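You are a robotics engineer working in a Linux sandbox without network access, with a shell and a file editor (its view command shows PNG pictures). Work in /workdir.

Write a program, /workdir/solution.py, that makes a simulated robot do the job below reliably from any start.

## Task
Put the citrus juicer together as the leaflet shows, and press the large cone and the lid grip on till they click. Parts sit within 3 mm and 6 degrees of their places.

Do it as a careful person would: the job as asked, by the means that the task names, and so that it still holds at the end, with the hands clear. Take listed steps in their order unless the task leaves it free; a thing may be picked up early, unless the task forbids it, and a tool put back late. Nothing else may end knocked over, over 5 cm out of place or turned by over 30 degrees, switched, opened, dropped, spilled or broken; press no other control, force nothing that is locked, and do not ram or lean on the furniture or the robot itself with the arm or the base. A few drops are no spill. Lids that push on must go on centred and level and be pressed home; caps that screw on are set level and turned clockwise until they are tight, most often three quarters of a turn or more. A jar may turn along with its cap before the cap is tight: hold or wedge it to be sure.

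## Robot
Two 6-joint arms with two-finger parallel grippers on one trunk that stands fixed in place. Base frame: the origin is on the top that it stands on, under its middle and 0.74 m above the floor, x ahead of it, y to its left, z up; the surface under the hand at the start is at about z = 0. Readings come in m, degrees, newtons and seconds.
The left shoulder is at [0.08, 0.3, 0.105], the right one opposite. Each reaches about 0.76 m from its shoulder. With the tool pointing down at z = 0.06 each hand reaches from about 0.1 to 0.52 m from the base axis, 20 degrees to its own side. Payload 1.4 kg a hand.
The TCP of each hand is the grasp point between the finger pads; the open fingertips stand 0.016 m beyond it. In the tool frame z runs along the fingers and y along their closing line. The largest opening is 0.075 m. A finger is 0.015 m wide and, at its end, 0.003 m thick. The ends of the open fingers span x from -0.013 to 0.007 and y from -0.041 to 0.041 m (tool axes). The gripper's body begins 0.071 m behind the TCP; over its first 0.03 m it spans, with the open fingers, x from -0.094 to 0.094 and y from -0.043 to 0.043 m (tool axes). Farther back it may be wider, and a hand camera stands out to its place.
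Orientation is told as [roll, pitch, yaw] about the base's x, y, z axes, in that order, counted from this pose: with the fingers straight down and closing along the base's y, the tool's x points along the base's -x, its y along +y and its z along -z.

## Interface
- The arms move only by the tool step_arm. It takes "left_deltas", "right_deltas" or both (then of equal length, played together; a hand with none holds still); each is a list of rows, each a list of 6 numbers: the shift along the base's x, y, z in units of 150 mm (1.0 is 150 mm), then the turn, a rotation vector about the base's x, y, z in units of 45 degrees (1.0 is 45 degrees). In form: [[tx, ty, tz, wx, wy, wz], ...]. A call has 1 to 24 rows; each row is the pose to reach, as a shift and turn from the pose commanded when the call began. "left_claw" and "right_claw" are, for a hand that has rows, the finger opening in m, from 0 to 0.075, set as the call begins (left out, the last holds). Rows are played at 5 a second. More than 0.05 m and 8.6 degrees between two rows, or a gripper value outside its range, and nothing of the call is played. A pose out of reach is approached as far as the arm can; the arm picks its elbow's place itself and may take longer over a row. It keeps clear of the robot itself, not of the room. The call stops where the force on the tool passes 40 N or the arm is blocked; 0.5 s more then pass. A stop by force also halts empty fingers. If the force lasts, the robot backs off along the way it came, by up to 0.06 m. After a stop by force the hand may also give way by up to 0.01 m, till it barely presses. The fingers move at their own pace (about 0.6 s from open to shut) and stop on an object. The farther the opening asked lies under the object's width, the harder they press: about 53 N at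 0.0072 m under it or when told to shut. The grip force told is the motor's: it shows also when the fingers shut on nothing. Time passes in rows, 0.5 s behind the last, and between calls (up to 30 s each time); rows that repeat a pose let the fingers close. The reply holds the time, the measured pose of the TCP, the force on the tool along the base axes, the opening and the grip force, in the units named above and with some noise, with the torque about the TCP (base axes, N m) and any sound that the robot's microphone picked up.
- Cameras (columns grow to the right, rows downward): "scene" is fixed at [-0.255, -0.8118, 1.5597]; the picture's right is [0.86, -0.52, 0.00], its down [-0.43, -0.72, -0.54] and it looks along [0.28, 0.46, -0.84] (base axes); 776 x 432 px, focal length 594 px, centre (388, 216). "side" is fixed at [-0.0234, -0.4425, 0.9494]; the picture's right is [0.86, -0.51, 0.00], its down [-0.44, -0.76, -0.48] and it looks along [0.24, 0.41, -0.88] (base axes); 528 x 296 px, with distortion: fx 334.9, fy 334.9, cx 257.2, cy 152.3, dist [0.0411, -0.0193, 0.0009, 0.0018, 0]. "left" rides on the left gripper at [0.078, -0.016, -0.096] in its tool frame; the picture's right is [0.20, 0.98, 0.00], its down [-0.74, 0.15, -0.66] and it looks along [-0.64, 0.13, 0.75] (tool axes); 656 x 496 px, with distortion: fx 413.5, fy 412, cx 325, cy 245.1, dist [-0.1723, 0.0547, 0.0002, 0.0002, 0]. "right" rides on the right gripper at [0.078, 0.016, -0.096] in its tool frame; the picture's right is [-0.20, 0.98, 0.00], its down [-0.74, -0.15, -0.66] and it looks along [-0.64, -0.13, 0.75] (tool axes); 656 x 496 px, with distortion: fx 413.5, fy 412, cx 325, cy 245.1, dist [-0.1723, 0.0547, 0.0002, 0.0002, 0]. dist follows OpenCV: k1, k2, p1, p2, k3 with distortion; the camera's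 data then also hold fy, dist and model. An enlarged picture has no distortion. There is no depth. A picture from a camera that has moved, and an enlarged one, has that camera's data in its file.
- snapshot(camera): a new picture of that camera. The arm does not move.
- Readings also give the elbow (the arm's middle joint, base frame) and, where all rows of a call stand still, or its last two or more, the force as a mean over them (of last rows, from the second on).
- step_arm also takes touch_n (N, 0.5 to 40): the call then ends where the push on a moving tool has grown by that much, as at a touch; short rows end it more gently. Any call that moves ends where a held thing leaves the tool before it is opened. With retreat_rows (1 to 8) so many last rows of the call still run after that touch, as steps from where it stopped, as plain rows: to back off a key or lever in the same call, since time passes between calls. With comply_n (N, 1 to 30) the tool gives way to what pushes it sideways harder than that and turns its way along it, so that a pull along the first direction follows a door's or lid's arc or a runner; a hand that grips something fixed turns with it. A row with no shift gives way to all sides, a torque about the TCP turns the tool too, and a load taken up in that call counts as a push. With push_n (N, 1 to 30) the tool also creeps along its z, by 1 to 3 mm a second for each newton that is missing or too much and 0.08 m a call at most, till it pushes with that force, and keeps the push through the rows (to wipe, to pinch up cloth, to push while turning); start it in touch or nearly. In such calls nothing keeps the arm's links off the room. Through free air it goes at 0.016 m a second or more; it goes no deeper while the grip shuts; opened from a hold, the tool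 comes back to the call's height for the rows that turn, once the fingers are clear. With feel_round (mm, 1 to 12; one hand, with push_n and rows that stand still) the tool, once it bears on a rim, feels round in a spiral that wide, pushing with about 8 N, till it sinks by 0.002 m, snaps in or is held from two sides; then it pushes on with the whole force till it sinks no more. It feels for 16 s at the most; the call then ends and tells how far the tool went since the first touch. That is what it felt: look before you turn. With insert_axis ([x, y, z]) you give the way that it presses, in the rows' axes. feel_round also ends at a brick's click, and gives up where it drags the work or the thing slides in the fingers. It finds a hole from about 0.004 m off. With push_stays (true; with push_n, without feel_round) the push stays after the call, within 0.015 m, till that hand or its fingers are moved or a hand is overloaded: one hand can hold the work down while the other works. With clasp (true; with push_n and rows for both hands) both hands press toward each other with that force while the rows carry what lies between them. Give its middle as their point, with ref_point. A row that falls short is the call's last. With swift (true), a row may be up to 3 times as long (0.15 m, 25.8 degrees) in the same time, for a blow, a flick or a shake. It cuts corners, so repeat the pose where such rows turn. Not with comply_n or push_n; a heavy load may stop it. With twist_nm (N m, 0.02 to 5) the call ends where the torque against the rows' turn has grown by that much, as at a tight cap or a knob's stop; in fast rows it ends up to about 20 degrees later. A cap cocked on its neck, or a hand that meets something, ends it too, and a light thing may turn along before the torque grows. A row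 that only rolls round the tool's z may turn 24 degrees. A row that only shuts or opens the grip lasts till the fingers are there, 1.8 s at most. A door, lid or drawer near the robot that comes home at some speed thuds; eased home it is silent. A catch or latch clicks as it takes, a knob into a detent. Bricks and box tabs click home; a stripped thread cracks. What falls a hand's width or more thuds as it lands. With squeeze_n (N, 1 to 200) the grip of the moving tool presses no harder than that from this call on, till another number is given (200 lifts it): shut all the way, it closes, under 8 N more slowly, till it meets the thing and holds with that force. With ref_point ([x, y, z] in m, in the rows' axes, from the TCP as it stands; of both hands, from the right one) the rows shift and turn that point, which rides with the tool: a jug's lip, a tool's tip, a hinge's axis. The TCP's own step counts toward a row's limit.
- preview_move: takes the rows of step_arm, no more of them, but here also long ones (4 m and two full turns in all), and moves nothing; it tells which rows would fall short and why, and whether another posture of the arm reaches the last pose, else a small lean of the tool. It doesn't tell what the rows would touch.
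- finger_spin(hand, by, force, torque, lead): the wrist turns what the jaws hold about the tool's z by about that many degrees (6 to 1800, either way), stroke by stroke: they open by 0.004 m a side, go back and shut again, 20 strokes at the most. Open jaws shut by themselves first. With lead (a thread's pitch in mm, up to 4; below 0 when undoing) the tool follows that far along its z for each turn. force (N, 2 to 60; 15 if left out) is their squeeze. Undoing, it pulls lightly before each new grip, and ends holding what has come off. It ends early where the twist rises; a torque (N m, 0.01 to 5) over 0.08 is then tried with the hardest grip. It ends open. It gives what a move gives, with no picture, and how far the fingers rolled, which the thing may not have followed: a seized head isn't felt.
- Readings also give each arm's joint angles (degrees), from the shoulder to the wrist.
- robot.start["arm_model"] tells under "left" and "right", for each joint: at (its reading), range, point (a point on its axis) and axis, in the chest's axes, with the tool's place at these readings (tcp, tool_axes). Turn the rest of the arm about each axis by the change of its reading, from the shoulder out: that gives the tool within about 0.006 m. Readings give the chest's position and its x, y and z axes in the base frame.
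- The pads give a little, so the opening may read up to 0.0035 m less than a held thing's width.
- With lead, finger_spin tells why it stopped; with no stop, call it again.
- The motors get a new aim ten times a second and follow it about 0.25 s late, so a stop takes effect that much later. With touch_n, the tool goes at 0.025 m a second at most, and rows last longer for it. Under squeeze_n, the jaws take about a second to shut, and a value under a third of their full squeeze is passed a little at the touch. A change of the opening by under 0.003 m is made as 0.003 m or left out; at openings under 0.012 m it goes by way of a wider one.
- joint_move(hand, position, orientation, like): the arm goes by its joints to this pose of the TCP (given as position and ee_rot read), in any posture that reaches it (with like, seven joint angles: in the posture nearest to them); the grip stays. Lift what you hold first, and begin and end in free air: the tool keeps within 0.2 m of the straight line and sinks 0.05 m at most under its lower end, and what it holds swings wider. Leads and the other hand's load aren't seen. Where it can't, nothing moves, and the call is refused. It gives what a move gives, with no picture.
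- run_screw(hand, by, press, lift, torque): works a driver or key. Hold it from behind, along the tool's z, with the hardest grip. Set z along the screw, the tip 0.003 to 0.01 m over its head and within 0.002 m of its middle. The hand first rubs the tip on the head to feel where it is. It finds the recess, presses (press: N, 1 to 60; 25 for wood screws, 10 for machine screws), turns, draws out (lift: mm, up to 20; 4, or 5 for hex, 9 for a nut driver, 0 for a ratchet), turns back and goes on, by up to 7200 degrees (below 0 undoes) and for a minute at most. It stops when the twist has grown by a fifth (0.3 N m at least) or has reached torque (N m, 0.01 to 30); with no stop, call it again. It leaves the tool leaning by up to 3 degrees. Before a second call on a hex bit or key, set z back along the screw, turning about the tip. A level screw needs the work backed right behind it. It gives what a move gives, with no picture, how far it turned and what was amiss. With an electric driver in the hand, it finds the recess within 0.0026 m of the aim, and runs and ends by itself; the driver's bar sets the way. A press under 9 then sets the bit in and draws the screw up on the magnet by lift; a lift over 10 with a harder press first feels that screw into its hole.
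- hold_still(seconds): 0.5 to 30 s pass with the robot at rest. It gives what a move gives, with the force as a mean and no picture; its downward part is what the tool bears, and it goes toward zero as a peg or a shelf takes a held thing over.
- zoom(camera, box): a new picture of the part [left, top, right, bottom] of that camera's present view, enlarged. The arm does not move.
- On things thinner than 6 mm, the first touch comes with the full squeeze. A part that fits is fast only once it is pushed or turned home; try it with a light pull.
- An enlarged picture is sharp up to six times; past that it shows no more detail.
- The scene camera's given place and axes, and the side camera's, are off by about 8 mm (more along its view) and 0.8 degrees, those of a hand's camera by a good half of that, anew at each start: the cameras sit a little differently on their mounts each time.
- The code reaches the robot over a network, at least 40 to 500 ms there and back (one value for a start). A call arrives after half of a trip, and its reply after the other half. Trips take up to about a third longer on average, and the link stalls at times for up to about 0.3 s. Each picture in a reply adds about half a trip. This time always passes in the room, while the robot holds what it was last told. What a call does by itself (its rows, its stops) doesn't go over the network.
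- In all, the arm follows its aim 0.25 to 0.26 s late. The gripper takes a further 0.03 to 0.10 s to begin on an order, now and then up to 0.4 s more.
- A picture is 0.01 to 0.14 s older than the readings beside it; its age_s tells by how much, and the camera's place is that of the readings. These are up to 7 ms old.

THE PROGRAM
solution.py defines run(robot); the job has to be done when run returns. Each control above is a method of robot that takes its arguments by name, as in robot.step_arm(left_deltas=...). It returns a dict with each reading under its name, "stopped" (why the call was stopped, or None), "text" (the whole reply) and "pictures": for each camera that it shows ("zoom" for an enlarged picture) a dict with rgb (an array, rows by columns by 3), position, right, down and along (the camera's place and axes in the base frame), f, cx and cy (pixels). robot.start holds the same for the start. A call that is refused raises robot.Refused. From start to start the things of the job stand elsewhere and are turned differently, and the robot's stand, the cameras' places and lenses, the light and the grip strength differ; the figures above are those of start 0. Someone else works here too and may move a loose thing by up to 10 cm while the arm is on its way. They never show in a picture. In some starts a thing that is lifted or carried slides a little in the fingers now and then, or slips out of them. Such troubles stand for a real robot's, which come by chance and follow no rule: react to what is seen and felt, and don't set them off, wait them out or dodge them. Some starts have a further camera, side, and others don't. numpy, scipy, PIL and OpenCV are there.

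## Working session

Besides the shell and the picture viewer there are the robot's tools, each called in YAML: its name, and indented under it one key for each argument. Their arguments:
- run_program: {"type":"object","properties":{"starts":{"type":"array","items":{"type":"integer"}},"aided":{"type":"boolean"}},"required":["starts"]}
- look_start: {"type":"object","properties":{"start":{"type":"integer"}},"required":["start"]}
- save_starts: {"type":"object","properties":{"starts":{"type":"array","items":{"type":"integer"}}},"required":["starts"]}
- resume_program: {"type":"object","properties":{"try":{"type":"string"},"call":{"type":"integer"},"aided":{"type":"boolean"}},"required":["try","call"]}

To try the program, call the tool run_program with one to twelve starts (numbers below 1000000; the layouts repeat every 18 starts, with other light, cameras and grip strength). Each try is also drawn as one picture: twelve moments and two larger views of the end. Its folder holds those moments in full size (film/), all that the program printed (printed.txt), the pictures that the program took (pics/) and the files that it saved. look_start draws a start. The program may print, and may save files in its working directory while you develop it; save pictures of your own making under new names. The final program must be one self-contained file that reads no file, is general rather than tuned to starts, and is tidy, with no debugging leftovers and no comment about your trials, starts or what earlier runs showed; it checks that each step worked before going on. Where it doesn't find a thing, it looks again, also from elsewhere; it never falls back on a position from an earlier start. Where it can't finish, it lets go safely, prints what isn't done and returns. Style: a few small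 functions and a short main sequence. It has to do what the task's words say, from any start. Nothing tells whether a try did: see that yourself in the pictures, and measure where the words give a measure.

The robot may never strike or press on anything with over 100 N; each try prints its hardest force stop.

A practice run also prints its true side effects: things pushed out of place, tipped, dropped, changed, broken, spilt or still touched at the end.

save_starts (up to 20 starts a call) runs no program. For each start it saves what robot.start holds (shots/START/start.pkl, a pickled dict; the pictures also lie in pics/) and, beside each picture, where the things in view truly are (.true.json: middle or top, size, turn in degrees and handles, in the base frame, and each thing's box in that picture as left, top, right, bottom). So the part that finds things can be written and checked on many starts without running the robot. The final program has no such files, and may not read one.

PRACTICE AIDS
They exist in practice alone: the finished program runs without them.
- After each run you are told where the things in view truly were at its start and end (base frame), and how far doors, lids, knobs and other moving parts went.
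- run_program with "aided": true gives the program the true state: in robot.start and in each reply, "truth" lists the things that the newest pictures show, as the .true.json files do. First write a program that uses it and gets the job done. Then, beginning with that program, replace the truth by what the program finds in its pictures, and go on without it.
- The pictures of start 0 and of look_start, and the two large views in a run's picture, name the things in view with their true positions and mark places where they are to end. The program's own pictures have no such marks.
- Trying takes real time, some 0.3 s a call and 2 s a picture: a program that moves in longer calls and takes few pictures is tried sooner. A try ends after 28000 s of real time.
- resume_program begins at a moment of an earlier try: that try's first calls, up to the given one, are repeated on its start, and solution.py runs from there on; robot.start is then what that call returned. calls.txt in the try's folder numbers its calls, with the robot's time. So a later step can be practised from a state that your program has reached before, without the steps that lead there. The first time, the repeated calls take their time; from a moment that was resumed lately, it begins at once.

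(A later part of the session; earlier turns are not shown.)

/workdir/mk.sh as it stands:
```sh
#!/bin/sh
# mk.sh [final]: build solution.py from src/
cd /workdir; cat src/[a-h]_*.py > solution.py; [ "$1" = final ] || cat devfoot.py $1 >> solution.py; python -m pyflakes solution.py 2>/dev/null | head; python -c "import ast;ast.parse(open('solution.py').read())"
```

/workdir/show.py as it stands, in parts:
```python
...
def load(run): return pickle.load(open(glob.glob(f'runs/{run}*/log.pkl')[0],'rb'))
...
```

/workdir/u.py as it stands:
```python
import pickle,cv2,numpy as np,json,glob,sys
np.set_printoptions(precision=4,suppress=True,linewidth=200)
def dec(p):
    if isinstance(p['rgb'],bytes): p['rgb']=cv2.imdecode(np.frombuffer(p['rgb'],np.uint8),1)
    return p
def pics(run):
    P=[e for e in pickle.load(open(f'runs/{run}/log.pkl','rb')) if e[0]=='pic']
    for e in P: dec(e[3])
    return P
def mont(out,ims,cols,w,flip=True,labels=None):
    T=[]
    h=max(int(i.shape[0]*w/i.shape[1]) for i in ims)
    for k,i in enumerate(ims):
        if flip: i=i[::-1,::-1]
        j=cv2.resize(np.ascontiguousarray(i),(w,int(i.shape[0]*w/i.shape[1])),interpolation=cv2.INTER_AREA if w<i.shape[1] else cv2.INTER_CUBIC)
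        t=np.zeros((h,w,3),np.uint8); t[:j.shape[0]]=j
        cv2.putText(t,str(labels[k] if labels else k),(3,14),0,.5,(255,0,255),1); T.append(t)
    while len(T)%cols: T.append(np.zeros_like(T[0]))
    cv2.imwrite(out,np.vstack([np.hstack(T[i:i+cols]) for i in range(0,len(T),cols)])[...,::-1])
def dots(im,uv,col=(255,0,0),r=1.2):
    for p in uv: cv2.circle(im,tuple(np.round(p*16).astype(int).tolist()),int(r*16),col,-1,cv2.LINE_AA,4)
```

```bash
cd /workdir && cat src/f_*.py src/g_*.py
```

```text
# ---------------------------------------------------------------- the cell, and planning in it

BOARD = .008
AMPLE = np.array([.04, .025, .02, .02, .015])
PERCHES = np.radians([(0, -15, 80, 80, 90, 0), (0, 2, 72, 62, 90, 0)])


class Cell:
    """The robot and the parts."""

    def __init__(self, robot):
        self.robot, self.belief = robot, Belief()
        self.arms, self.scene = [Arm(self, 'left'), Arm(self, 'right')], Eye(self, 'scene')
        self.base = Part(self.belief, 'base', BASE)
        self.steps = [Part(self.belief, design.name, design.shape, design) for design in STEPS]
        self.shaft, self.jug = self.steps[:2]
        self.socket = Part(self.belief, 'socket', SOCKET, carrier=self.base, local=raised(np.eye(4), .0553))
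        self.handle = Part(self.belief, 'handle', HANDLE, carrier=self.jug)
        self.holder = Part(self.belief, 'holder', RACKED_SHAFT)
        self.parts = [self.base, *self.steps, self.socket, self.handle, self.holder]
        self.stack, self.spots, self.front, self.whim = [self.base], [], .48, 0.

    def call(self, control, **arguments):
        try:
            reply = getattr(self.robot, control)(**arguments)
        except self.robot.Refused as refusal:
            raise Setback(str(refusal)) from None
        for arm in self.arms:
            if control != 'zoom':
                arm.read(reply)
            if arm.load and any(sound in reply.get('heard', '') for sound in ('snap', 'click')):
                arm.load.clicked = bool(on_juicer(self, arm.load.place()))
        return reply

    def lose(self, part):
        """A part has left the fingers. Over the juicer it has most likely fallen to its seat."""
        if on_juicer(self, part.place()):
            part.hand_to(self.base)
            part.put(on_axis(self, part))
            part.unsettle(.007, 8 * DEG)
        else:
            part.forget()

    def other(self, arm):
        return self.arms[arm is self.arms[0]]

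    def guide(self, part, height):
        """The part on which another is centred when its foot is this high over the base's."""
        name = part.design.host if height > part.design.entry - .012 else part.design.bed
        return next(p for p in self.parts if p.name == name)

    def blockers(self, eye, part, own=True):
        """The arms and parts that may hide a part from a camera."""
        if part and part.shape is OPEN_FINGERS:
            return []
        arms = [solid for arm in self.arms for solid in arm.body()[:3 * own if arm.eye is eye else None]]
        return arms + [(p.shape, p.place()) for p in [self.base, *self.steps, self.holder]
                       if p.known and p is not part and (part is self.shaft or not p.shape.clear)
                       and not (part is self.socket and p is self.base)]


class Room:
    """The free room for an arm. Parts that it works on may come closer; so may a load's foot."""

    def __init__(self, arm, close=(), absent=(), alone=False):
        cell, self.arm = arm.cell, arm
        known = [p for p in cell.parts if p.known]
        carried = [p for p in known if arm in (p.carrier, getattr(p.carrier, 'carrier', None))]
        self.load = [(p.shape.hull, inv(arm.place()) @ p.place()) for p in carried if p not in absent]
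        clouds = [(apply(p.place(), p.shape.skin), .01 * (p in close)) for p in known
                  if p not in carried and p not in absent]
        post = np.mean([a.shoulder for a in cell.arms], 0) * [0, 1, 0] - .03 * X
        clouds.append((apply(pose(shift=post), POST.skin), -.02))
        if not alone:
            other = cell.other(arm)
            clouds += [(apply(at, solid.skin), -.015) for solid, at in other.body()]
        self.points = np.vstack([points for points, _ in clouds])
        self.spare = np.concatenate([np.full(len(points), spare) for points, spare in clouds])
        self.front = max([p.middle()[0] + p.shape.radius for p in known if p not in carried] + [cell.front])

    def behind_front(self, points):
        """How far points stay back from where the leaflet may stand."""
        return (self.front + .03 + .35 * points[:, 2] - points[:, 0]).min()

    def gaps(self, joints, opening, floor=BOARD):
        """How far the arm and its load stay from the parts, the rest of the robot, the arm itself,
        the table and the front. floor: how low the fingers may come."""
        tool, pivots = self.arm.skeleton(joints)
        near, apart = norm(self.points - apply(tool, -.08 * Z), axis=1) < .26, np.ones(len(self.points))
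        own = np.vstack([np.linspace(pivots[0] * [1, 1, 0], pivots[0] + .05 * Z, 6), np.linspace(*pivots[1:3], 10)])
        gaps = [(1, 1, self.behind_front(pivots) - .045)]
        for i, (solid, at) in enumerate(self.arm.solids(opening) + self.load):
            corners, back = apply(tool @ at, solid.corners), inv(tool @ at)
            apart[near] = np.minimum(apart[near], solid.gaps(apply(back, self.points[near])))
            gaps.append(((solid.gaps(apply(back, own)) - np.repeat([.046, .038], [6, 10])).min(),
                         corners[:, 2].min() - (floor if i < 2 else max(floor, BOARD)), self.behind_front(corners)))
        for a, b in zip(pivots[1:], pivots[2:]):
            along = np.clip((self.points - a) @ (b - a) / norm(b - a) ** 2, 0, 1)
            apart = np.minimum(apart, norm(self.points - a - along[:, None] * (b - a), axis=1) - .042)
        return np.r_[[(apart + self.spare)[group].min(initial=1) for group in (self.spare >= 0, self.spare < 0)],
                     np.min(gaps, 0)]


def sweep(arm, start, end):
    """A gentle path in the joints from one posture to another."""
    poses = arm.chain.forward(np.linspace(start, end, 11))[0]
    steps = change(poses[:-1], poses[1:])
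    count = int(16 * max(norm(steps[:, :3], axis=1).max() / .04, norm(steps[:, 3:], axis=1).max() / (6 * DEG))) + 3
    return start + np.outer(eased(count), end - start)


def ways(arm, start, goal):
    """Paths between two postures: the direct one, then ones by more and more raised postures."""
    corners = [[start, goal], [np.r_[start[0], goal[1:]], goal], [start, np.r_[goal[0], start[1:]]]]
    routes = [[arm.nodded(joints, angle) for joints in route] for angle in (0, .15, .4) for route in corners]
    for headings in ([(start[0] + goal[0]) / 2], [start[0]], [goal[0]], [start[0], goal[0]]):
        routes += [[np.r_[heading, perch[1:]] for heading in headings] for perch in PERCHES]
    for route in routes:
        stops = [start, *route, goal]
        yield np.vstack([sweep(arm, a, b) for a, b in zip(stops, stops[1:]) if (a != b).any()] + [goal])


def travel(arm, goal, opening=None):
    """Go to a posture by the first way that leaves ample room, or else by the one that leaves most.
    The farther the tool is from both ends, the more room it should have. The fingers open only at the end."""
    room, ends, width = Room(arm), np.array([arm.joints, goal]), min(arm.opening, opening or WIDEST)
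    at_ends = np.array([room.gaps(joints, width) for joints in ends])
    least, best, best_cost = np.minimum(at_ends.min(0), .007) - .002 - .01 * arm.cell.whim, None, np.inf
    for path in ways(arm, *ends):
        tools = arm.chain.forward(np.vstack([ends, path]))[0][:, :3, 3]
        ample = np.minimum((at_ends + .4 * norm(tools[2:, None] - tools[:2], axis=2)[..., None]).min(1), AMPLE)
        lack = ((ample - [room.gaps(joints, width) for joints in path]) / (ample - least)).clip(0)
        cost = (lack ** 4).sum() + .001 * len(path)
        if lack.max() < 1 and cost < best_cost:
            best, best_cost = path, cost
        if lack.max() < .25:
            break
    if best is None:
        raise Setback('no way is free')
    arm.play(best, opening if width == opening else None)
    if opening and opening > width + .003:
        arm.grip(opening)


def park(arm):
    goal = arm.turned(PERCHES[0], 20 * DEG)
    if norm(arm.joints - goal) > .15:
        travel(arm, goal, None if arm.load else WIDEST)


def viewpoint(arm, points, part=None, slope=45 * DEG, distance=.28, aside=0., clear=.03, alone=False):
    """The posture from which the camera best shows these points, near the wished slope, distance
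    and bearing of its look, and how far it falls short of that."""
    target, room, eye = points.mean(0), Room(arm, alone=alone), arm.eye
    sight = unit(eye.local[:3, 2] - .33 * eye.local[:3, 1])
    turn, tilt, length = grid(np.arange(-60, 61, 15) * DEG, np.arange(-20, 66, 10) * DEG,
                              distance * np.array([.65, .8, 1, 1.2, 1.45, 1.75]))
    tools = pointing(arm.bearing(target) + turn, tilt)
    tools[:, :3, 3] = target - (tools[:, :3, :3] @ (eye.local[:3, 3] + np.outer(length, sight))[..., None])[..., 0]
    joints, leeway = arm.solve(tools)
    cost = abs(np.arcsin(-tools[:, 2, :3] @ sight) - slope) + abs(np.log(length / distance)) + .5 * abs(turn - aside)
    cost += arm.cell.whim * RANDOM.random(len(cost))
    blockers, best, best_cost = arm.cell.blockers(eye, part, own=False), None, np.inf
    floor = .05 if all(p.known for p in arm.cell.steps) else .1
    for i in np.argsort(cost):
        if cost[i] < best_cost and leeway[i] > 5 * DEG and room.gaps(joints[i], WIDEST, floor).min() > clear:
            view = View(tools[i] @ eye.local, .87 * eye.lens['f'], eye.size / 2, eye.size)
            view.blockers = [(solid, tools[i] @ at) for solid, at in arm.solids(WIDEST)[:3]] + blockers
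            total = cost[i] + 2 * (1 - view.shows(points).mean())
            if total < best_cost:
                best, best_cost = joints[i], total
    return best_cost, best


def view_from(arm, points, part=None, **wishes):
    """Go where the camera shows these points. Tells whether there is such a place."""
    joints = viewpoint(arm, points, part, **wishes)[1]
    if joints is not None:
        travel(arm, joints, WIDEST)
    return joints is not None


def inspect(cell, points, part=None, **wishes):
    """Bring the hand camera that can see these points best to them, and return that camera."""
    arm = min(cell.arms, key=lambda arm: viewpoint(arm, points, part, alone=True, **wishes)[0])
    park(cell.other(arm))
    view_from(arm, points, part, **wishes)
    return arm.eye


# ---------------------------------------------------------------- choosing grasps

LEANS = np.arange(-180, 180, 5) * DEG


def span(part):
    """How wide the fingers open to take a part."""
    return min(part.design.pinch[2] + part.design.gape, WIDEST)


def grasps(part):
    """Tool poses in a part's frame, one for each side and lean."""
    radius, height, _ = part.design.pinch
    side, lean = grid([1, -1] if radius else [0], LEANS)
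    pads = pose(Z * 30 * DEG * part.shape.keyed, np.outer(side * radius, Y) + height * Z)
    return pads @ pointing(0, lean) @ pose(shift=-PAD * Z)


def lowest(part, at):
    return apply(at, part.shape.skin)[:, 2].min()


def on_juicer(cell, at):
    return norm((at - cell.base.place())[:2, 3]) < .08


def rise(cell, part, at):
    """How far above this pose the part, or the fingers round it, are clear of what is there."""
    own = apply(at, part.shape.skin)[:, 2].max() - apply(at, part.design.pinch[1] * Z)[2] + .025
    if not on_juicer(cell, at):
        return own
    return max(own, max(apply(p.place(), p.shape.skin)[:, 2].max() for p in cell.stack) + .015 - lowest(part, at))


def ratings(arm, part, at, holds):
    """For each of the holds: how well the arm has the part at this pose and above it (0: not at all,
    1: easily), and the tool's pose at the best spin about the part's axis."""
    cell, there = arm.cell, not arm.load and np.allclose(at, part.place())
    room = Room(arm, [part] + cell.stack * bool(on_juicer(cell, at)), [] if there else [part], alone=True)
    spins = pose(np.outer(np.arange(0, 360, 60 if part.shape.keyed else 15) * DEG, Z))
    tools = at @ spins @ holds[:, None]
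    rating, floor = np.zeros(tools.shape[:2]), lowest(part, at) - .01
    enough = np.r_[.012 if there or on_juicer(cell, at) else .025, [.012] * 4]
    tried = tuple(np.nonzero((tools[..., 2, 2] < -.15) & (abs(tools[..., 2, 1]) < .45)))
    if len(tried[0]):
        joints, leeway = arm.solve(raised(tools[tried][:, None], np.array([0, rise(cell, part, at)])))
        ease = np.minimum(leeway.min(1) / (15 * DEG), 1) - .06 * norm(joints[:, 0, 4:] - [np.pi / 2, 0], axis=1) \
            - .1 * joints[:, 0, 1].clip(0) ** 2 - .35 * np.arccos(-tools[tried][:, 2, 2]) ** 2
        ease *= 1 - cell.whim * RANDOM.random(len(ease))
        for k in np.argsort(-ease):
            hold, spin = tried[0][k], tried[1][k]
            if ease[k] > max(rating[hold].max(), .1):
                free = min((room.gaps(q, span(part), floor) / enough).min() for q in joints[k])
                rating[hold, spin] = ease[k] * np.clip(free, 0, 1)
    return rating.max(1), tools[np.arange(len(tools)), rating.argmax(1)]


def on_axis(cell, part, height=None):
    """The centred pose at which a part's foot is this high over the base's, by default at its seat."""
    height = height or part.design.seat
    guide, base = cell.guide(part, height).place(), cell.base.place()
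    at = guide @ pose(shift=Z * (height - (inv(base) @ guide)[2, 3]))
    return changed(at, np.r_[0, 0, 0, turn_between(at[:3, 2], base[:3, 2])])


def stations(arm, part, tilts):
    """Poses in which an arm may lay a part down, at the handiest of the places that have been cleared."""
    taken = np.vstack([p.sample() for p in arm.cell.parts if p.known and part not in (p, p.carrier)])
    free = [spot for spot in arm.cell.spots if norm((taken - spot)[:, :2], axis=1).min() > part.shape.size + .01]
    return [pose(shift=spot + BOARD * Z) @ rest for rest in rests(part.shape, tilts, 30)
            for spot in sorted(free, key=lambda spot: abs(norm((spot - arm.shoulder)[:2]) - .33))[:1]]


def plan(cell, part):
    """The arm and its tool's pose to take a part, and where to bring it: onto the juicer (None) if one
    grasp serves at both ends, or else to the pose on the table from which it gets there most easily.
    Onto its side a part may be let drop from a tilt of 15 degrees."""
    holds, at = grasps(part), part.place()
    takes, tools = map(np.array, zip(*[ratings(arm, part, at, holds) for arm in cell.arms]))
    ends, rated = [None], [[ratings(arm, part, on_axis(cell, part), holds)[0] for arm in cell.arms]]
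    if np.minimum(takes, rated[0]).max() < .3:
        ends += [end for arm in cell.arms for end in stations(arm, part, [0, *part.shape.tilts()])]
        rated += [[ratings(arm, part, end, holds)[0] for arm in cell.arms] for end in ends[1:]]
    rated = np.array(rated)
    lying = np.array([end is not None and abs(end[2, 2]) < .9 for end in ends])[:, None, None]
    puts = np.maximum(rated, .8 * lying * np.maximum(np.roll(rated, 3, -1), np.roll(rated, -3, -1)))
    links, worth = np.minimum(rated[:, None], puts).max((2, 3)), np.eye(len(ends))[0]
    for _ in range(3):
        worth[1:] = .6 * np.minimum(links[1:], worth).max(1)
    rating = np.minimum(np.minimum(takes, puts), worth[:, None, None]) * (1 + .2 * takes * puts)
    end, side, hold = np.unravel_index(rating.argmax(), rating.shape)
    if rating.max() < .03:
        raise Setback(f'there is no way to take the {part.name}')
    return cell.arms[side], tools[side, hold], ends[end]
# ---------------------------------------------------------------- finding the parts

TILE = np.column_stack(grid(np.arange(-.05, .05, .003), np.arange(-.05, .05, .003), [0]))
TABLE = np.column_stack(grid(np.arange(.1, .61, .1), np.arange(-.6, .71, .1), [BOARD / 2]))
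PATCH = np.column_stack(grid(np.linspace(-.11, .11, 5), np.linspace(-.11, .11, 5), [BOARD]))
FAR = .6  # the leaflet's drawings look like parts that lie farther ahead than this
LOOKOUT = np.radians([0, -20, 100, 84, 90, 0])


def rests(shape, tilts, step):
    """The poses in which a shape lies at these tilts, toward bearings so many degrees apart."""
    return [shape.resting(tilt, bearing) for tilt in tilts
            for bearing in np.arange(0, 360 if .1 < tilt < 3 else 1, step) * DEG]


def sightings(view, shape, fallen):
    """The poses on the table at which a shape best matches a view."""
    probes = shape.middle(np.eye(4)) + .6 * shape.radius * np.array([X, Y, -X, -Y, 0 * X])
    found, poses = [], rests(shape, [0, 15 * DEG, *shape.tilts()] if fallen else [0], 20)
    for centre in TABLE[view.frames(TABLE + probes[-1], .05)]:
        places = centre + TILE
        places = places[view.tinted(shape, view.project(places[:, None] + probes)).mean(1) > .4]
        if len(places) and view.shows(shape.sample(pose(shift=places.mean(0)))).mean() > .4:
            for rest in poses:
                scores = view.matches(shape, pose(shift=places.mean(0)) @ rest, places - places.mean(0))
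                found += [(scores[i], pose(shift=places[i]) @ rest) for i in peaks(scores, places, .012, 2)]
    return [at for _, at in sorted(found, key=lambda sighting: -sighting[0])[:8 if fallen else 4]]


def rivals(cell, part, at):
    """The parts that are thought to be where this part would be."""
    return [p for p in [cell.base, *cell.steps, cell.holder] if p.known and p is not part and p.carrier is None
            and norm(p.middle() - part.shape.middle(at)) < .6 * (p.shape.radius + part.shape.radius)]


def has_boss(view, at):
    """Whether the picture shows the base's dark boss on its light top."""
    boss, top = (view.sample(view.project(apply(at, Shape.ring(r, z, 12, 0)[None, :, :3])))
                 for r, z in ((.009, .075), (.04, .0553)))
    return np.median(boss) < .6 * np.median(top)


def detect(eye, views, part, fallen, hints=()):
    """Seek a part on the table, and take the best fit that has its colour and no better explanation."""
    cell, shape, fits = eye.cell, part.shape, []
    for view in views:
        eye.aim(view, part)
        for guess in [*hints, *sightings(view, shape, fallen or bool(shape.tint))]:
            found = fit(view, shape, guess, view.along(shape, guess, .006, .025))
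            overlap, upright = view.overlap(shape, found.at), 1 + .1 * np.digitize(found.at[2, 2], (.9, .99))
            expected = any(norm(shape.middle(found.at) - shape.middle(hint)) < .01 for hint in hints[:1])
            least = shape.sure + (-.04 if shape.tint and overlap > .7 else 0 if expected else .08)
            if (found.score > least and overlap > .4 and view.shows(shape.sample(found.at)).mean() > .6
                    and (fallen or expected or shape.middle(found.at)[0] < FAR)
                    and all(p.trust < found.score for p in rivals(cell, part, found.at))
                    and (shape is not BASE or has_boss(view, found.at))):
                fits.append(((found.score * overlap) ** 3 * found.edges * upright, found))
    if fits:
        found = max(fits, key=lambda rated: rated[0])[1]
        for rival in rivals(cell, part, found.at):
            rival.forget()
        part.local, part.trust = found.at, found.score
        part.unsettle(.1, .3, keep=0)
        eye.absorb(part, found)
        part.lies_at(*(0, .0005, .2 * DEG) if part is cell.base else (BOARD / 2, .004))


def scan(eye, wanted=(), fallen=False):
    """Look over the table. Measure the parts that are known, and seek the wanted ones that are not."""
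    cell = eye.cell
    strips = [np.column_stack(grid([.1, .58], [y - .2, y + .2], [0, .05])) for y in (-.38, -.1, .18, .46)]
    views = [eye.picture(points) for points in ([None] if eye.carrier else strips)]
    for view, part in itertools.product(views, [cell.base, *cell.steps, cell.holder]):
        if eye.carrier and part.known and part.carrier is None and part.shape is not HOLDER:
            eye.aim(view, part)
            if view.shows(part.sample()).mean() > .8:
                eye.measure(view, part)
    for part in sorted(wanted, key=lambda p: -p.shape.sure):
        if not part.known:
            detect(eye, views, part, fallen)


def lookouts(cell, wanted):
    """The cameras one after another, each brought to a place from which it looks over the table."""
    yield from (arm.eye for arm in cell.arms)
    for part in wanted:
        if not part.known and part.last_seen is not None:
            with contextlib.suppress(Setback):
                yield inspect(cell, PATCH + part.last_seen[:3, 3] * [1, 1, 0], slope=65 * DEG, distance=.35)
    for arm in cell.arms:
        park(arm)
    yield cell.scene
    for heading, arm in itertools.product((-55, -20, 30, 0), cell.arms[::-1]):
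        with contextlib.suppress(Setback):
            park(cell.other(arm))
            travel(arm, arm.turned(LOOKOUT, heading * DEG))
        yield from (arm.eye, cell.scene)


def seek(cell, wanted):
    """Look for parts from one place after another till they are found."""
    for fallen in (False, True):
        eyes = lookouts(cell, wanted)
        while not all(part.known for part in wanted) and (eye := next(eyes, None)):
            scan(eye, wanted, fallen)
    for part in wanted:
        if not part.known:
            raise Setback(f'the {part.name} is nowhere to be seen')


def examine(cell, part):
    """Look closely at a part on the table, and find out anew how it lies and how it is turned."""
    eye = inspect(cell, part.sample(), part, distance=.2 + 1.5 * part.shape.size)
    if part is cell.shaft:
        eye.find_turn(part, 60 * DEG)
        return
    view = eye.picture(eye.surround(part, .015))
    eye.aim(view, part)
    hints = [part.place(), *likely_shifts(view, part.shape, part.place(), .03, np.array([X, Y]))]
    part.forget()
    detect(eye, [view], part, part.last_seen[2, 2] < .9, hints)
    if not part.known:
        scan(eye, [part])
        raise Setback(f'the {part.name} is not where it was')
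    if part is cell.jug:
        cell.handle.local = np.eye(4)
        eye.find_turn(cell.handle, 360 * DEG)


def marker(cell):
    """The part of the juicer that shows best where it stands."""
    return max(cell.stack, key=lambda part: part.shape.radius * (not part.shape.clear))


def has_moved(arm):
    """Measure where the juicer stands, if need be from a better place. Tells whether it has been moved."""
    cell, eye, post, before = arm.cell, arm.eye, arm.joints, arm.cell.base.middle()
    marks = [part for part in cell.stack[::-1] if part.shape.radius >= BASE.radius and part is not cell.jug]
    if not any(eye.look(mark, reach=.02) for mark in marks[:2]):
        view_from(arm, np.vstack([mark.sample() for mark in marks]), cell.base, slope=30 * DEG, distance=.35)
        if not any(eye.finds(mark) for mark in marks[::-1]):
            raise Setback('the juicer is not where it was')
    if norm(cell.base.middle() - before) < .02:
        if norm(arm.joints - post) > .05:
            travel(arm, post)
        return False
    if cell.jug in cell.stack:
        eye.find_turn(cell.handle, 360 * DEG)
    elif cell.shaft not in cell.stack:
        eye.find_turn(cell.socket, 60 * DEG)
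    return True


def wake(cell):
    """Raise the hands, and learn from the fingers in the pictures how the cameras sit."""
    for arm in cell.arms:
        arm.glide(pose(shift=arm.place()[:3, 3] * [1, 1, 0] + .2 * Z) @ pointing(0, 22 * DEG), .02)
        arm.eye.look(arm.fingers)
    for arm in cell.arms:
        park(arm)
        arm.eye.look(arm.fingers)


def survey(cell):
    """Find the parts, and learn by looks at the base from several places how the arms are off."""
    wanted = [cell.base, cell.holder, *cell.steps[1:]]
    scan(cell.scene, wanted)
    seek(cell, [cell.base])
    for arm in cell.arms[::-1]:
        park(cell.other(arm))
        for aside in (-30 * DEG, 30 * DEG):
            view_from(arm, cell.base.sample(), cell.base, slope=45 * DEG + aside / 3, aside=aside)
            if not arm.eye.finds(cell.base):
                cell.base.forget()
                raise Setback('the base is not where it was')
            scan(arm.eye, wanted)
        arm.eye.find_turn(cell.socket, 60 * DEG)
    cell.base.trust = 1.
    with contextlib.suppress(Setback):
        seek(cell, wanted)
    seek(cell, [cell.holder, cell.jug])
    cell.shaft.local, cell.holder.shape = cell.holder.place(), HOLDER
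    cell.shaft.unsettle(.005, 3 * DEG)
    examine(cell, cell.jug)
```

```bash
cd /workdir && ./mk.sh && grep -n "clicked = " solution.py && cat devfoot.py && cat off.py t42.py
```

```text
937:                arm.load.clicked = bool(on_juicer(self, arm.load.place()))


# ======== development only
import pickle, time, traceback
TRIES = 7
LOG = []; TRUTH = {}; OUT = []
TNAME = {'base': 'juicer motor base', 'shaft': 'drive shaft', 'jug': 'juice jug', 'collar': 'green collar', 'strainer': 'white strainer', 'pulp disc': 'pulp disc', 'small cone': 'small cone', 'large cone': 'large cone', 'lid': 'juicer lid', 'lid grip': 'lid grip'}
def say(*a): OUT.append(' '.join(str(x) for x in a))
def mm(v): return np.round(np.asarray(v) * 1e3, 1)
def dg(v): return np.round(np.asarray(v) / DEG, 1)
def truepose(t):
    at = pose(Z * t['yaw'] * DEG, t['centre'])
    return at @ pose(shift=[-.019 * ('jug' in t['name']), 0, -t['size'][2] / 2])
def wrap(owner, name, after=None, before=None):
    get = globals().get if owner is None else lambda n: getattr(owner, n)
    old = get(name)
    if old is None: return
    def new(*a, **k):
        if before: before(*a, **k)
        r = old(*a, **k)
        if after: after(r, *a, **k)
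        return r
    if owner is None: globals()[name] = new
    else: setattr(owner, name, new)
NCALL = [0]; NOW = [0]; PIC = [None, -1]
def _call(r, cell, control, **k):
    NCALL[0] += 1; NOW[0] = r.get('t', NOW[0])
    for t in r.get('truth') or []: TRUTH[t['name']] = dict(t, call=NCALL[0])
    LOG.append(('call', NCALL[0], control, k, {n: v for n, v in r.items() if n != 'pictures'}))
    if control != 'zoom':
        ex = [l for l in r['text'].split('\n') if l and not l.startswith(('t:', 'left_', 'right_', 'chest', 'left joints', 'right joints', 'truth'))]
        side = 'left' if 'left_deltas' in k or k.get('hand') == 'left' else 'right'; arm = cell.arms[side == 'right']
        rel = ''
        if arm.load and cell.base.known and norm((arm.load.place() - cell.base.place())[:2, 3]) < .03:
            l = inv(cell.base.place()) @ arm.load.place(); rel = f'load {mm(l[:3,3])} {dg(l[:2,2])}'
        say(f"#{NCALL[0]} t{NOW[0]:.0f} {side[0]} n{len(k.get(side+'_deltas',[]))}", mm(arm.place()[:3, 3]), 'F', np.round(r[side + '_wrist_force']).astype(int), 'w', mm(arm.opening), rel, ex or '')
wrap(Cell, 'call', _call)
def _picture(v, eye, *a):
    PIC[1] += 1; v.n = PIC[1]; arm = eye.carrier or eye.cell.arms[0]
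    LOG.append(('pic', PIC[1], eye.name, dict(jpg=cv2.imencode('.jpg', v.rgb, [cv2.IMWRITE_JPEG_QUALITY, 92, cv2.IMWRITE_JPEG_SAMPLING_FACTOR, cv2.IMWRITE_JPEG_SAMPLING_FACTOR_444])[1].tobytes(), at=v.at, f=v.f, centre=v.centre, call=NCALL[0], tool=arm.place(), opening=arm.opening, joints=[a.joints for a in eye.cell.arms], truth={n: t for n, t in TRUTH.items() if n in TNAME.values()})))
wrap(Eye, 'picture', _picture)
_fit = fit
class Fit2(Fit): pass
def fit(view, *a):
    f = Fit2(*_fit(view, *a)); f.view = view; f.blockers = view.blockers; return f
_absorb = Eye.absorb
def absorb(self, part, found, **k):
    v = found.view; guess = part.place(); doubt = self.doubt(part)
    uv = v.edges(part.shape, found.at).uv
    LOG.append(('fit', v.n, part.name, dict(score=found.score, at=found.at, guess=guess, cam=v.at.copy(), uv=uv.astype(np.float32), cov=found.cov, doubt=doubt, carrier=getattr(part.carrier, 'side', getattr(part.carrier, 'name', None)),
        blockers=[(next((n for n, s in SHAPES.items() if s is b), None), at) for b, at in found.blockers])))
    inn = v.at[:3, :3].T @ (part.shape.middle(found.at) - part.middle())
    ok = _absorb(self, part, found, **k); t = TRUTH.get(TNAME.get(part.name.replace('holder', 'shaft'))); b = TRUTH.get('juicer motor base'); err = ''
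    if t and t['call'] >= NCALL[0] - 3:
        tm = np.array(t['centre']) - (pose(Z * t['yaw'] * DEG)[:3, 0] * .019 if 'jug' in t['name'] else 0)
        err = f"err {mm(part.middle() - tm)} tilt {dg(angle_between(part.place()[:3,2], Z))}/{t['tilt']}"
        if b and norm((tm - b['centre'])[:2]) < .03: err += f" true {mm(tm - b['centre'] + Z * (.0375 - part.shape.height / 2))}"
    if t and part.shape.keyed or part.name in ('socket', 'handle'):
        t = t or (b if part.name == 'socket' else TRUTH.get('juice jug'))
        if t: err += f" yaw {dg(np.arctan2(*part.place()[1::-1, 0]))}/{t['yaw']}"
    say(f"   p{v.n} {self.name[0]} {part.name}: {'ok' if ok else 'NO'} {found.score:.2f} n{len(uv)} inn {mm(inn)} {dg(angle_between(found.at[:3,2], guess[:3,2]))} sd {mm(np.sqrt(np.diag(doubt)[:3].max()))}", err)
    return ok
Eye.absorb = absorb
SHAPES = {n: s for n, s in list(globals().items()) if isinstance(s, (Shape, Solid))} | {'F0': FINGERS[0], 'F1': FINGERS[1]} | {f'H{i}': h for i, h in enumerate(HAND)}
for _n in ('pick', 'insert', 'survey', 'set_down', 'seek', 'examine', 'press', 'release', 'lay_down', 'lower', 'line_up', 'centre'):
    wrap(None, _n, before=lambda *a, _n=_n, **k: say('==', _n, *[getattr(x, 'name', getattr(x, 'side', '')) for x in a]))
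_init = Setback.__init__
def _setback(self, *a): say('!! SETBACK', *a); _init(self, *a)
Setback.__init__ = _setback
def _plan(r, cell, part): say('== plan', part.name, r[0].side, 'tilt', dg(np.arccos(-r[1][2, 2])), 'to', r[2] if r[2] is None else (mm(r[2][:3, 3]), np.round(r[2][:3, 2], 2)))
wrap(None, 'misfit', lambda r, cell, part: say('   misfit', part.name, mm(r), mm((inv(on_axis(cell, part)) @ part.place())[:3, 3]), dg((inv(on_axis(cell, part)) @ part.place())[:2, 2])))
wrap(None, 'plan', _plan)
wrap(None, 'sink', before=lambda arm, lead, turn: turn and say('== twist', dg(turn)))
wrap(None, 'detect', lambda r, eye, views, part, fallen, *a: say('   detect', eye.name, part.name, fallen, part.known and round(part.trust, 2)))
wrap(Belief, 'surprise', lambda r, *a: r > 20 and say('   SURPRISE', round(r)))
wrap(None, 'has_moved', lambda r, *a: r and say('!! MOVED   the juicer has moved'))
_run = run
def run(robot):
    np.set_printoptions(precision=4, suppress=True, linewidth=200)
    for t in robot.start.get('truth') or []: TRUTH[t['name']] = dict(t, call=0)
    LOG.append(('start', {k: v for k, v in robot.start.items() if k != 'pictures'}))
    try: _run(robot)
    except Exception: say(traceback.format_exc())
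    finally:
        pickle.dump(LOG, open('log.pkl', 'wb')); open('out.txt', 'w').write('\n'.join(OUT))
        print('calls', NCALL[0], 't', NOW[0], 'cpu', round(time.process_time()))
import pickle,glob,sys,numpy as np
N=['drive shaft','juice jug','green collar','white strainer','pulp disc','small cone','large cone','juicer lid','lid grip']
for d in sorted(glob.glob(f'runs/{sys.argv[1]}*')):
    L=pickle.load(open(d+'/log.pkl','rb')); T={}
    for e in L:
        if e[0]=='call':
            for t in e[4].get('truth') or []: T[t['name']]=t
    b=np.array(T['juicer motor base']['centre']); o=[]
    for n in N:
        c=np.array(T[n]['centre'])-b
        if 'jug' in n: c[:2]-=.019*np.array([np.cos(np.radians(T[n]['yaw'])),np.sin(np.radians(T[n]['yaw']))])
        o.append(f"{n.split()[-1][:4]} {c[0]*1e3:.0f},{c[1]*1e3:.0f}"+(f" t{T[n]['tilt']}" if T[n]['tilt'] else ''))
    print(d[5:],' | '.join(o))
import re,glob,numpy as np,collections,sys
R=collections.defaultdict(list)
for d in sorted(glob.glob(sys.argv[1] if len(sys.argv)>1 else 'runs/02[3-7]*')):
    cur=None
    for l in open(d+'/out.txt'):
        if l.startswith('== centre'): cur={}; ok=[]
        elif cur is not None:
            m=re.match(r'\s+p\d+ (\w) ([a-z ]+): (ok|NO) .* err \[(.*?)\].*true \[(.*?)\]',l)
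            if m: cur[m[2]]=np.array(m[4].split(),float),np.array(m[5].split(),float); ok.append(m[3]=='ok' and m[2]); last=m[2]
            elif not l.startswith('   '):
                for k in cur:
                    if k!=last: R[last,k].append(np.r_[(cur[last][0]-cur[k][0])[:2],cur[last][1][:2],ok.count(k)])
                cur=None
for k,v in R.items():
    v=np.array(v); print(k,len(v),'rel err mean',v[:,:2].mean(0).round(2),'sd',v[:,:2].std(0).round(2),'max',np.hypot(*v[:,:2].T).max().round(1),'| true mean',v[:,2:4].mean(0).round(2),'sd',v[:,2:4].std(0).round(2),'views',v[:,4].mean().round(1))
```

```bash
cd /workdir && cat t21.py | head -60; cat show.py | head -40; grep -n -A14 "== centre" runs/028_start161/out.txt | tail -40 | cut -c1-200
```

```text
from t10 import *
from show import load,rgb
def view_of(L,n):
    e=[e for e in L if e[0]=='pic' and e[1]==n][0]; p=e[3]; im=rgb(p)
    return View(p['at'],p['f'],p['centre'],im.shape[1::-1],im),p
if __name__=='__main__':
  for run,n,shape,name,fallen in (('022_start37',163,GRIP,'lid grip',True),('022_start37',172,GRIP,'lid grip',True),('022_start36',25,JUG,'juice jug',False),('022_start39',80,COLLAR,'green collar',True)):
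    v,p=view_of(load(run),n); t=p['truth'][name]; print(run,n,t['centre'],t['tilt'],'cam',v.at[:3,3],'f',v.f)
    for g in sightings(v,shape,fallen):
        f=fit(v,shape,g,v.along(shape,g,.006,.025)); print('  ',mm(shape.middle(g)),g[:3,2],'->',mm(shape.middle(f.at)),f.at[:3,2],round(f.score,2),round(v.overlap(shape,f.at),2))
    if shape.tint:
        uv=v.project(np.array(t['centre'])[None]); lv=np.log(v.sample(uv[None])+8)[0,0]; print('tint',lv[:2]-lv[1:],uv)
# show.py run cols width pics...  -> v/a.png with fits drawn
from u import *
def load(run): return pickle.load(open(glob.glob(f'runs/{run}*/log.pkl')[0],'rb'))
def rgb(p): return cv2.imdecode(np.frombuffer(p['jpg'],np.uint8),1)
if __name__=='__main__':
    L=load(sys.argv[1]); P={e[1]:e for e in L if e[0]=='pic'}; ims=[]; lab=[]
    for a in sys.argv[4:]:
        i=int(a.rstrip('r')); im=rgb(P[i][3]); im=(255*(im/max(np.percentile(im,99),60)).clip(0,1)**.7).astype(np.uint8); t=f'{i}{P[i][2][0]}'
        for e in L:
            if e[0]=='fit' and e[1]==i and a[-1]!='r': dots(im,e[3]['uv'].clip(-50,2000),(255,0,0),1.3); t+=f" {e[2][:5]} {e[3]['score']:.2f}"
        ims.append(im); lab.append(t)
    mont('v/a.png',ims,int(sys.argv[2]),int(sys.argv[3]),labels=lab)
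502-#298 t646 l n6 [396.   11.6 146. ] F [1 0 0] w 51.4  
503-#299 t649 l n12 [395.5  12.4 201.2] F [-1  1 -1] w 51.4  
504-   p123 l strainer: ok 0.72 n227 inn [-0.  -0.4 -0.1] 0.1 sd 1.4 err [-1.   0.6  0.8] tilt 0.1/0 true [ -2.    1.  119.5]
505-   p123 l pulp disc: ok 0.88 n134 inn [-0.5  0.1 -0.2] 0.6 sd 2.1 err [-1.5  0.6  0.6] tilt 0.1/0 true [ -2.    1.  123.2]
506-   p124 r strainer: ok 0.65 n293 inn [-0.  -0.5  1.5] 0.0 sd 0.4 err [-1.   0.6  0.8] tilt 0.1/0 true [ -2.    1.  119.5]
507-   p124 r pulp disc: ok 0.79 n76 inn [-0.3 -0.2  0.1] 0.2 sd 0.9 err [-1.3  0.4  0.4] tilt 0.2/0 true [ -2.    1.  123.2]
508-   misfit pulp disc 0.2 [-0.3  0.2 -0.1] [ 0.1 -0.1]
509-== seek  
--
568:== centre left
569-   p139 l strainer: ok 0.75 n204 inn [0.6 0.2 0.2] 0.1 sd 0.5 err [-0.6  1.7  0.8] tilt 0.1/0 true [ -2.    0.  119.5]
570-   p139 l small cone: ok 0.72 n171 inn [-0.  -0.1  0.6] 0.0 sd 0.4 err [-0.6  1.5  0.8] tilt 0.7/1 true [ -3.    0.  139.6]
571-   p140 r strainer: ok 0.67 n257 inn [-0.6 -0.3  0.7] 0.2 sd 0.5 err [-0.5  1.7  0.7] tilt 0.1/0 true [ -2.    0.  119.5]
572-   p140 r small cone: ok 0.71 n152 inn [-0.  -0.1  0.7] 0.1 sd 0.5 err [-0.7  1.7  0.9] tilt 0.8/1 true [ -3.    0.  139.6]
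573-== release left base
574-#340 t729 l n2 [397.2  10.3 162.6] F [-1  0  0] w 39.6 load [ -0.5   0.5 139.2] [-0.6  0.2] 
575-#341 t731 l n6 [397.2  10.2 162.6] F [0 0 0] w 51.4  
576-#342 t734 l n13 [397.4   9.9 220.4] F [-2  1 -2] w 51.4  
577-   p141 l pulp disc: ok 0.95 n34 inn [-0.6 -0.4 -0.5] 0.1 sd 1.5 err [-1.   1.5  0.4] tilt 0.3/0 true [ -2.    0.  123.2]
578-   p141 l small cone: ok 0.78 n192 inn [ 0.  -0.3  1.2] 0.5 sd 2.3 err [ 0.3  1.6 -0.1] tilt 0.3/0 true [ -3.    0.  139.6]
579-   p142 r pulp disc: ok 0.90 n19 inn [-0.3 -0.1 -0. ] 0.1 sd 0.5 err [-1.   1.5  0.3] tilt 0.3/0 true [ -2.    0.  123.2]
580-   p142 r small cone: ok 0.72 n203 inn [ 0.5 -0.2  2.3] 0.4 sd 0.9 err [0.1 2.  0.4] tilt 0.1/0 true [ -3.    0.  139.6]
581-   misfit small cone 0.2 [-0.1 -0.4 -0. ] [-0.1  0.1]
582-== seek  
--
645:== centre left
646-#390 t835 r n18 [ 333.1 -144.2  205.2] F [-3 -1 -3] w 75.1  
647-#391 t839 r n17 [ 381.2 -196.   195.5] F [0 0 0] w 75.1  
648-   p157 r base: ok 0.62 n179 inn [ 1.  -0.6 -1.5] 0.9 sd 2.5 err [-2.6  1.2  0.5] tilt 0.2/0 true [0. 0. 0.]
649-   p157 r strainer: ok 0.61 n196 inn [ 0.3  0.7 -4.5] 0.8 sd 2.2 err [-0.9  0.2  0.8] tilt 0.4/0 true [ -2.    0.  119.5]
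650-   p157 r large cone: ok 0.65 n51 inn [ 0.7  0.  -0.1] 0.4 sd 1.1 err [ 0.1  0.9 -0.5] tilt 0.1/0 true [ -4.    1.  142.3]
651-#393 t845 r n16 [ 288.4 -118.5  199.7] F [3 1 3] w 75.1  
652-#394 t849 r n16 [234.6 -67.8 229.5] F [0 0 1] w 75.1  
653-   p158 r base: ok 0.63 n176 inn [-0.7  1.2  0.5] 0.3 sd 2.4 err [-2.6  1.1  0.6] tilt 0.2/0 true [0. 0. 0.]
654-   p158 r strainer: ok 0.57 n228 inn [ 1.9 -1.1  1.9] 0.3 sd 1.7 err [-0.8  2.   0.3] tilt 0.3/0 true [ -2.    0.  119.5]
655-   p158 r large cone: ok 0.55 n93 inn [ 0.8 -0.3  0.6] 0.4 sd 0.8 err [-0.1  1.2 -0.7] tilt 0.0/0 true [ -4.    1.  142.3]
656-   p159 l strainer: ok 0.75 n186 inn [-0.1 -0.4 -0.3] 0.3 sd 0.8 err [-1.   1.8  0.3] tilt 0.2/0 true [ -2.    0.  119.5]
657-   p159 l large cone: ok 0.73 n141 inn [0.  0.1 0.4] 0.3 sd 0.4 err [-0.1  0.6  0.1] tilt 0.0/0 true [ -4.    1.  142.3]
658-Traceback (most recent call last):
659-  File "solution.py", line 1759, in run
```

```bash
cd /workdir; cat u.py | head -30; ls runs | awk -F_ '{print $1}' | uniq -c | tail -12; df -h . | tail -1
```

```text
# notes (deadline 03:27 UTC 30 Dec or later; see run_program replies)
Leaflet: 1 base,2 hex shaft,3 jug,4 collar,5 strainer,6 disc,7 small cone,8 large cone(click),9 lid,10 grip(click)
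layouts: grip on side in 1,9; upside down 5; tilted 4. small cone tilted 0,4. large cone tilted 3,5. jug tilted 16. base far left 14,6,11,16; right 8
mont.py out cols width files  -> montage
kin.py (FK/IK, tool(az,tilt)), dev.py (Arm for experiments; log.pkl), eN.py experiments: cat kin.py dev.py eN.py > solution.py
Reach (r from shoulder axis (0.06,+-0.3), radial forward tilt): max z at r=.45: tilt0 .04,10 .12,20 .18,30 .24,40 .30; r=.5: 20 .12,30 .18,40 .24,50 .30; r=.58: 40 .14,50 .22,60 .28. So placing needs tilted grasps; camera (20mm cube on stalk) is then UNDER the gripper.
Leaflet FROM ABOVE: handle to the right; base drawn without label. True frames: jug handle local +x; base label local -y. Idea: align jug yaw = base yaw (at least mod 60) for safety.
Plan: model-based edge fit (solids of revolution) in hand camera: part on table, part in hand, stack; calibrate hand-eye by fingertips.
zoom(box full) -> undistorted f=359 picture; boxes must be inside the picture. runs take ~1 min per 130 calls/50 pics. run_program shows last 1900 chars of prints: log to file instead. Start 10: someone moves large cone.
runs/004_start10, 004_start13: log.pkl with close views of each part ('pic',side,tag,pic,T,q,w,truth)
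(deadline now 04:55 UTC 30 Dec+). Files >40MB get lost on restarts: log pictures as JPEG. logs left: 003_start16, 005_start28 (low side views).
Design: watcher arm camera + holder camera both fit stack & held part; joint-space friction (deadband) compensation needed.
vis.py: Shape/View/fit (edge fit, works; 0.05 s). u.py helpers (pics(run), mont, dots). shapes0.py initial outlines. t1.py overlay test.
FK(arm_model) == readings within rounding. Joint deadband (cmd-q after move, deg): j1 .35, j2 .9, j3 .9, j4 .7, j5 .85, j6 .65; creeps with time. Read camera pose off by 4-6 deg.
import pickle,cv2,numpy as np,json,glob,sys
np.set_printoptions(precision=4,suppress=True,linewidth=200)
def dec(p):
    if isinstance(p['rgb'],bytes): p['rgb']=cv2.imdecode(np.frombuffer(p['rgb'],np.uint8),1)
    return p
def pics(run):
    P=[e for e in pickle.load(open(f'runs/{run}/log.pkl','rb')) if e[0]=='pic']
    for e in P: dec(e[3])
    return P
def mont(out,ims,cols,w,flip=True,labels=None):
    T=[]
    h=max(int(i.shape[0]*w/i.shape[1]) for i in ims)
    for k,i in enumerate(ims):
        if flip: i=i[::-1,::-1]
        j=cv2.resize(np.ascontiguousarray(i),(w,int(i.shape[0]*w/i.shape[1])),interpolation=cv2.INTER_AREA if w<i.shape[1] else cv2.INTER_CUBIC)
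        t=np.zeros((h,w,3),np.uint8); t[:j.shape[0]]=j
        cv2.putText(t,str(labels[k] if labels else k),(3,14),0,.5,(255,0,255),1); T.append(t)
    while len(T)%cols: T.append(np.zeros_like(T[0]))
    cv2.imwrite(out,np.vstack([np.hstack(T[i:i+cols]) for i in range(0,len(T),cols)])[...,::-1])
def dots(im,uv,col=(255,0,0),r=1.2):
    for p in uv: cv2.circle(im,tuple(np.round(p*16).astype(int).tolist()),int(r*16),col,-1,cv2.LINE_AA,4)
      2 017
      1 018
      4 019
      1 020
      3 021
      6 022
     12 023
     12 024
     12 025
     12 026
     12 027
     12 028
/dev/vda        252G  9.8G   72G  13% /
```

```bash
cd /workdir && cat > t44.py <<'E'
# tilt innovations (world axes) of big parts, per part and camera role
from u import *
import collections
R=collections.defaultdict(list)
for d in sorted(glob.glob('runs/02[78]*')):
    L=pickle.load(open(d+'/log.pkl','rb')); P={e[1]:e for e in L if e[0]=='pic'}
    for e in L:
        if e[0]=='fit' and e[2] in('base','strainer','lid') and e[3]['score']>.5 and P[e[1]][2]!='scene' and e[3]['carrier'] in (None,'base'):
            f=e[3]; t=P[e[1]][3]['truth'].get('juicer motor base')
            if t is None or np.linalg.norm(f['at'][:2,3]-t['centre'][:2])>.02: continue
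            cam=f['cam']; ray=f['at'][:3,3]-cam[:3,3]; h=ray*[1,1,0]; h/=np.linalg.norm(h); lat=np.array([h[1],-h[0],0])
            z=f['at'][:3,2]; slope=np.degrees(np.arcsin(-ray[2]/np.linalg.norm(ray)))
            sd=np.degrees(np.sqrt([h@f['cov'][3:,3:]@h,lat@f['cov'][3:,3:]@lat]))
            R[e[2],P[e[1]][2],int(abs(np.degrees(np.arctan2(h[1],h[0])))>65),int(slope//20*20)].append([np.degrees(z@lat),np.degrees(z@h),*sd,np.degrees(np.arctan2(h[1],h[0]))])
    del L,P
for k,v in sorted(R.items()):
    v=np.array(v); print(k,len(v),'tilt right/away mean',v[:,:2].mean(0).round(2),'sd',v[:,:2].std(0).round(2),'fit sd',v[:,2:4].mean(0).round(2),'bearing',v[:,4].mean().round())
E
python t44.py
```

```text
('base', 'left', 0, 20) 62 tilt right/away mean [-0.06  0.08] sd [0.4  0.76] fit sd [0.42 0.46] bearing -38.0
('base', 'left', 0, 40) 226 tilt right/away mean [-0.13 -0.02] sd [0.39 0.55] fit sd [0.34 0.36] bearing -28.0
('base', 'left', 0, 60) 106 tilt right/away mean [-0.15  0.08] sd [0.16 0.2 ] fit sd [0.53 0.56] bearing -31.0
('base', 'left', 1, 20) 8 tilt right/away mean [ 1.44 -2.47] sd [1.18 1.09] fit sd [0.67 0.47] bearing -71.0
('base', 'left', 1, 40) 10 tilt right/away mean [-0.07 -0.25] sd [0.47 0.47] fit sd [0.35 0.29] bearing -68.0
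('base', 'right', 0, 20) 94 tilt right/away mean [0.07 0.13] sd [0.41 0.65] fit sd [0.42 0.38] bearing 38.0
('base', 'right', 0, 40) 346 tilt right/away mean [-0.03  0.2 ] sd [0.28 0.4 ] fit sd [0.45 0.49] bearing 37.0
('base', 'right', 0, 60) 23 tilt right/away mean [-0.07  0.24] sd [0.27 0.15] fit sd [0.42 0.45] bearing 44.0
('base', 'right', 1, 20) 11 tilt right/away mean [0.19 0.53] sd [0.26 0.46] fit sd [0.29 0.27] bearing 77.0
('base', 'right', 1, 40) 35 tilt right/away mean [0.26 0.08] sd [0.25 0.31] fit sd [0.31 0.31] bearing 70.0
('lid', 'left', 0, 20) 11 tilt right/away mean [-0.05 -0.02] sd [0.17 0.23] fit sd [0.17 0.19] bearing -34.0
('lid', 'right', 0, 20) 7 tilt right/away mean [-0.27 -0.2 ] sd [0.03 0.07] fit sd [0.15 0.19] bearing 39.0
('lid', 'right', 0, 40) 16 tilt right/away mean [-0.09 -0.1 ] sd [0.09 0.24] fit sd [0.23 0.22] bearing 34.0
('strainer', 'left', 0, 0) 3 tilt right/away mean [-0.2   0.35] sd [0.04 0.12] fit sd [0.13 0.11] bearing -36.0
('strainer', 'left', 0, 20) 227 tilt right/away mean [-0.18 -0.02] sd [0.15 0.18] fit sd [0.12 0.14] bearing -33.0
('strainer', 'left', 0, 40) 96 tilt right/away mean [-0.16 -0.07] sd [0.15 0.16] fit sd [0.22 0.35] bearing -30.0
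('strainer', 'right', 0, 0) 19 tilt right/away mean [0.04 0.22] sd [0.14 0.16] fit sd [0.11 0.09] bearing 40.0
('strainer', 'right', 0, 20) 280 tilt right/away mean [-0.08  0.13] sd [0.16 0.17] fit sd [0.11 0.11] bearing 39.0
('strainer', 'right', 0, 40) 56 tilt right/away mean [0.09 0.11] sd [0.18 0.17] fit sd [0.58 0.57] bearing 36.0
('strainer', 'right', 1, 0) 5 tilt right/away mean [-0.03  0.76] sd [0.11 0.15] fit sd [0.24 0.17] bearing 82.0
('strainer', 'right', 1, 20) 8 tilt right/away mean [0.12 0.21] sd [0.23 0.07] fit sd [0.15 0.17] bearing 73.0
```

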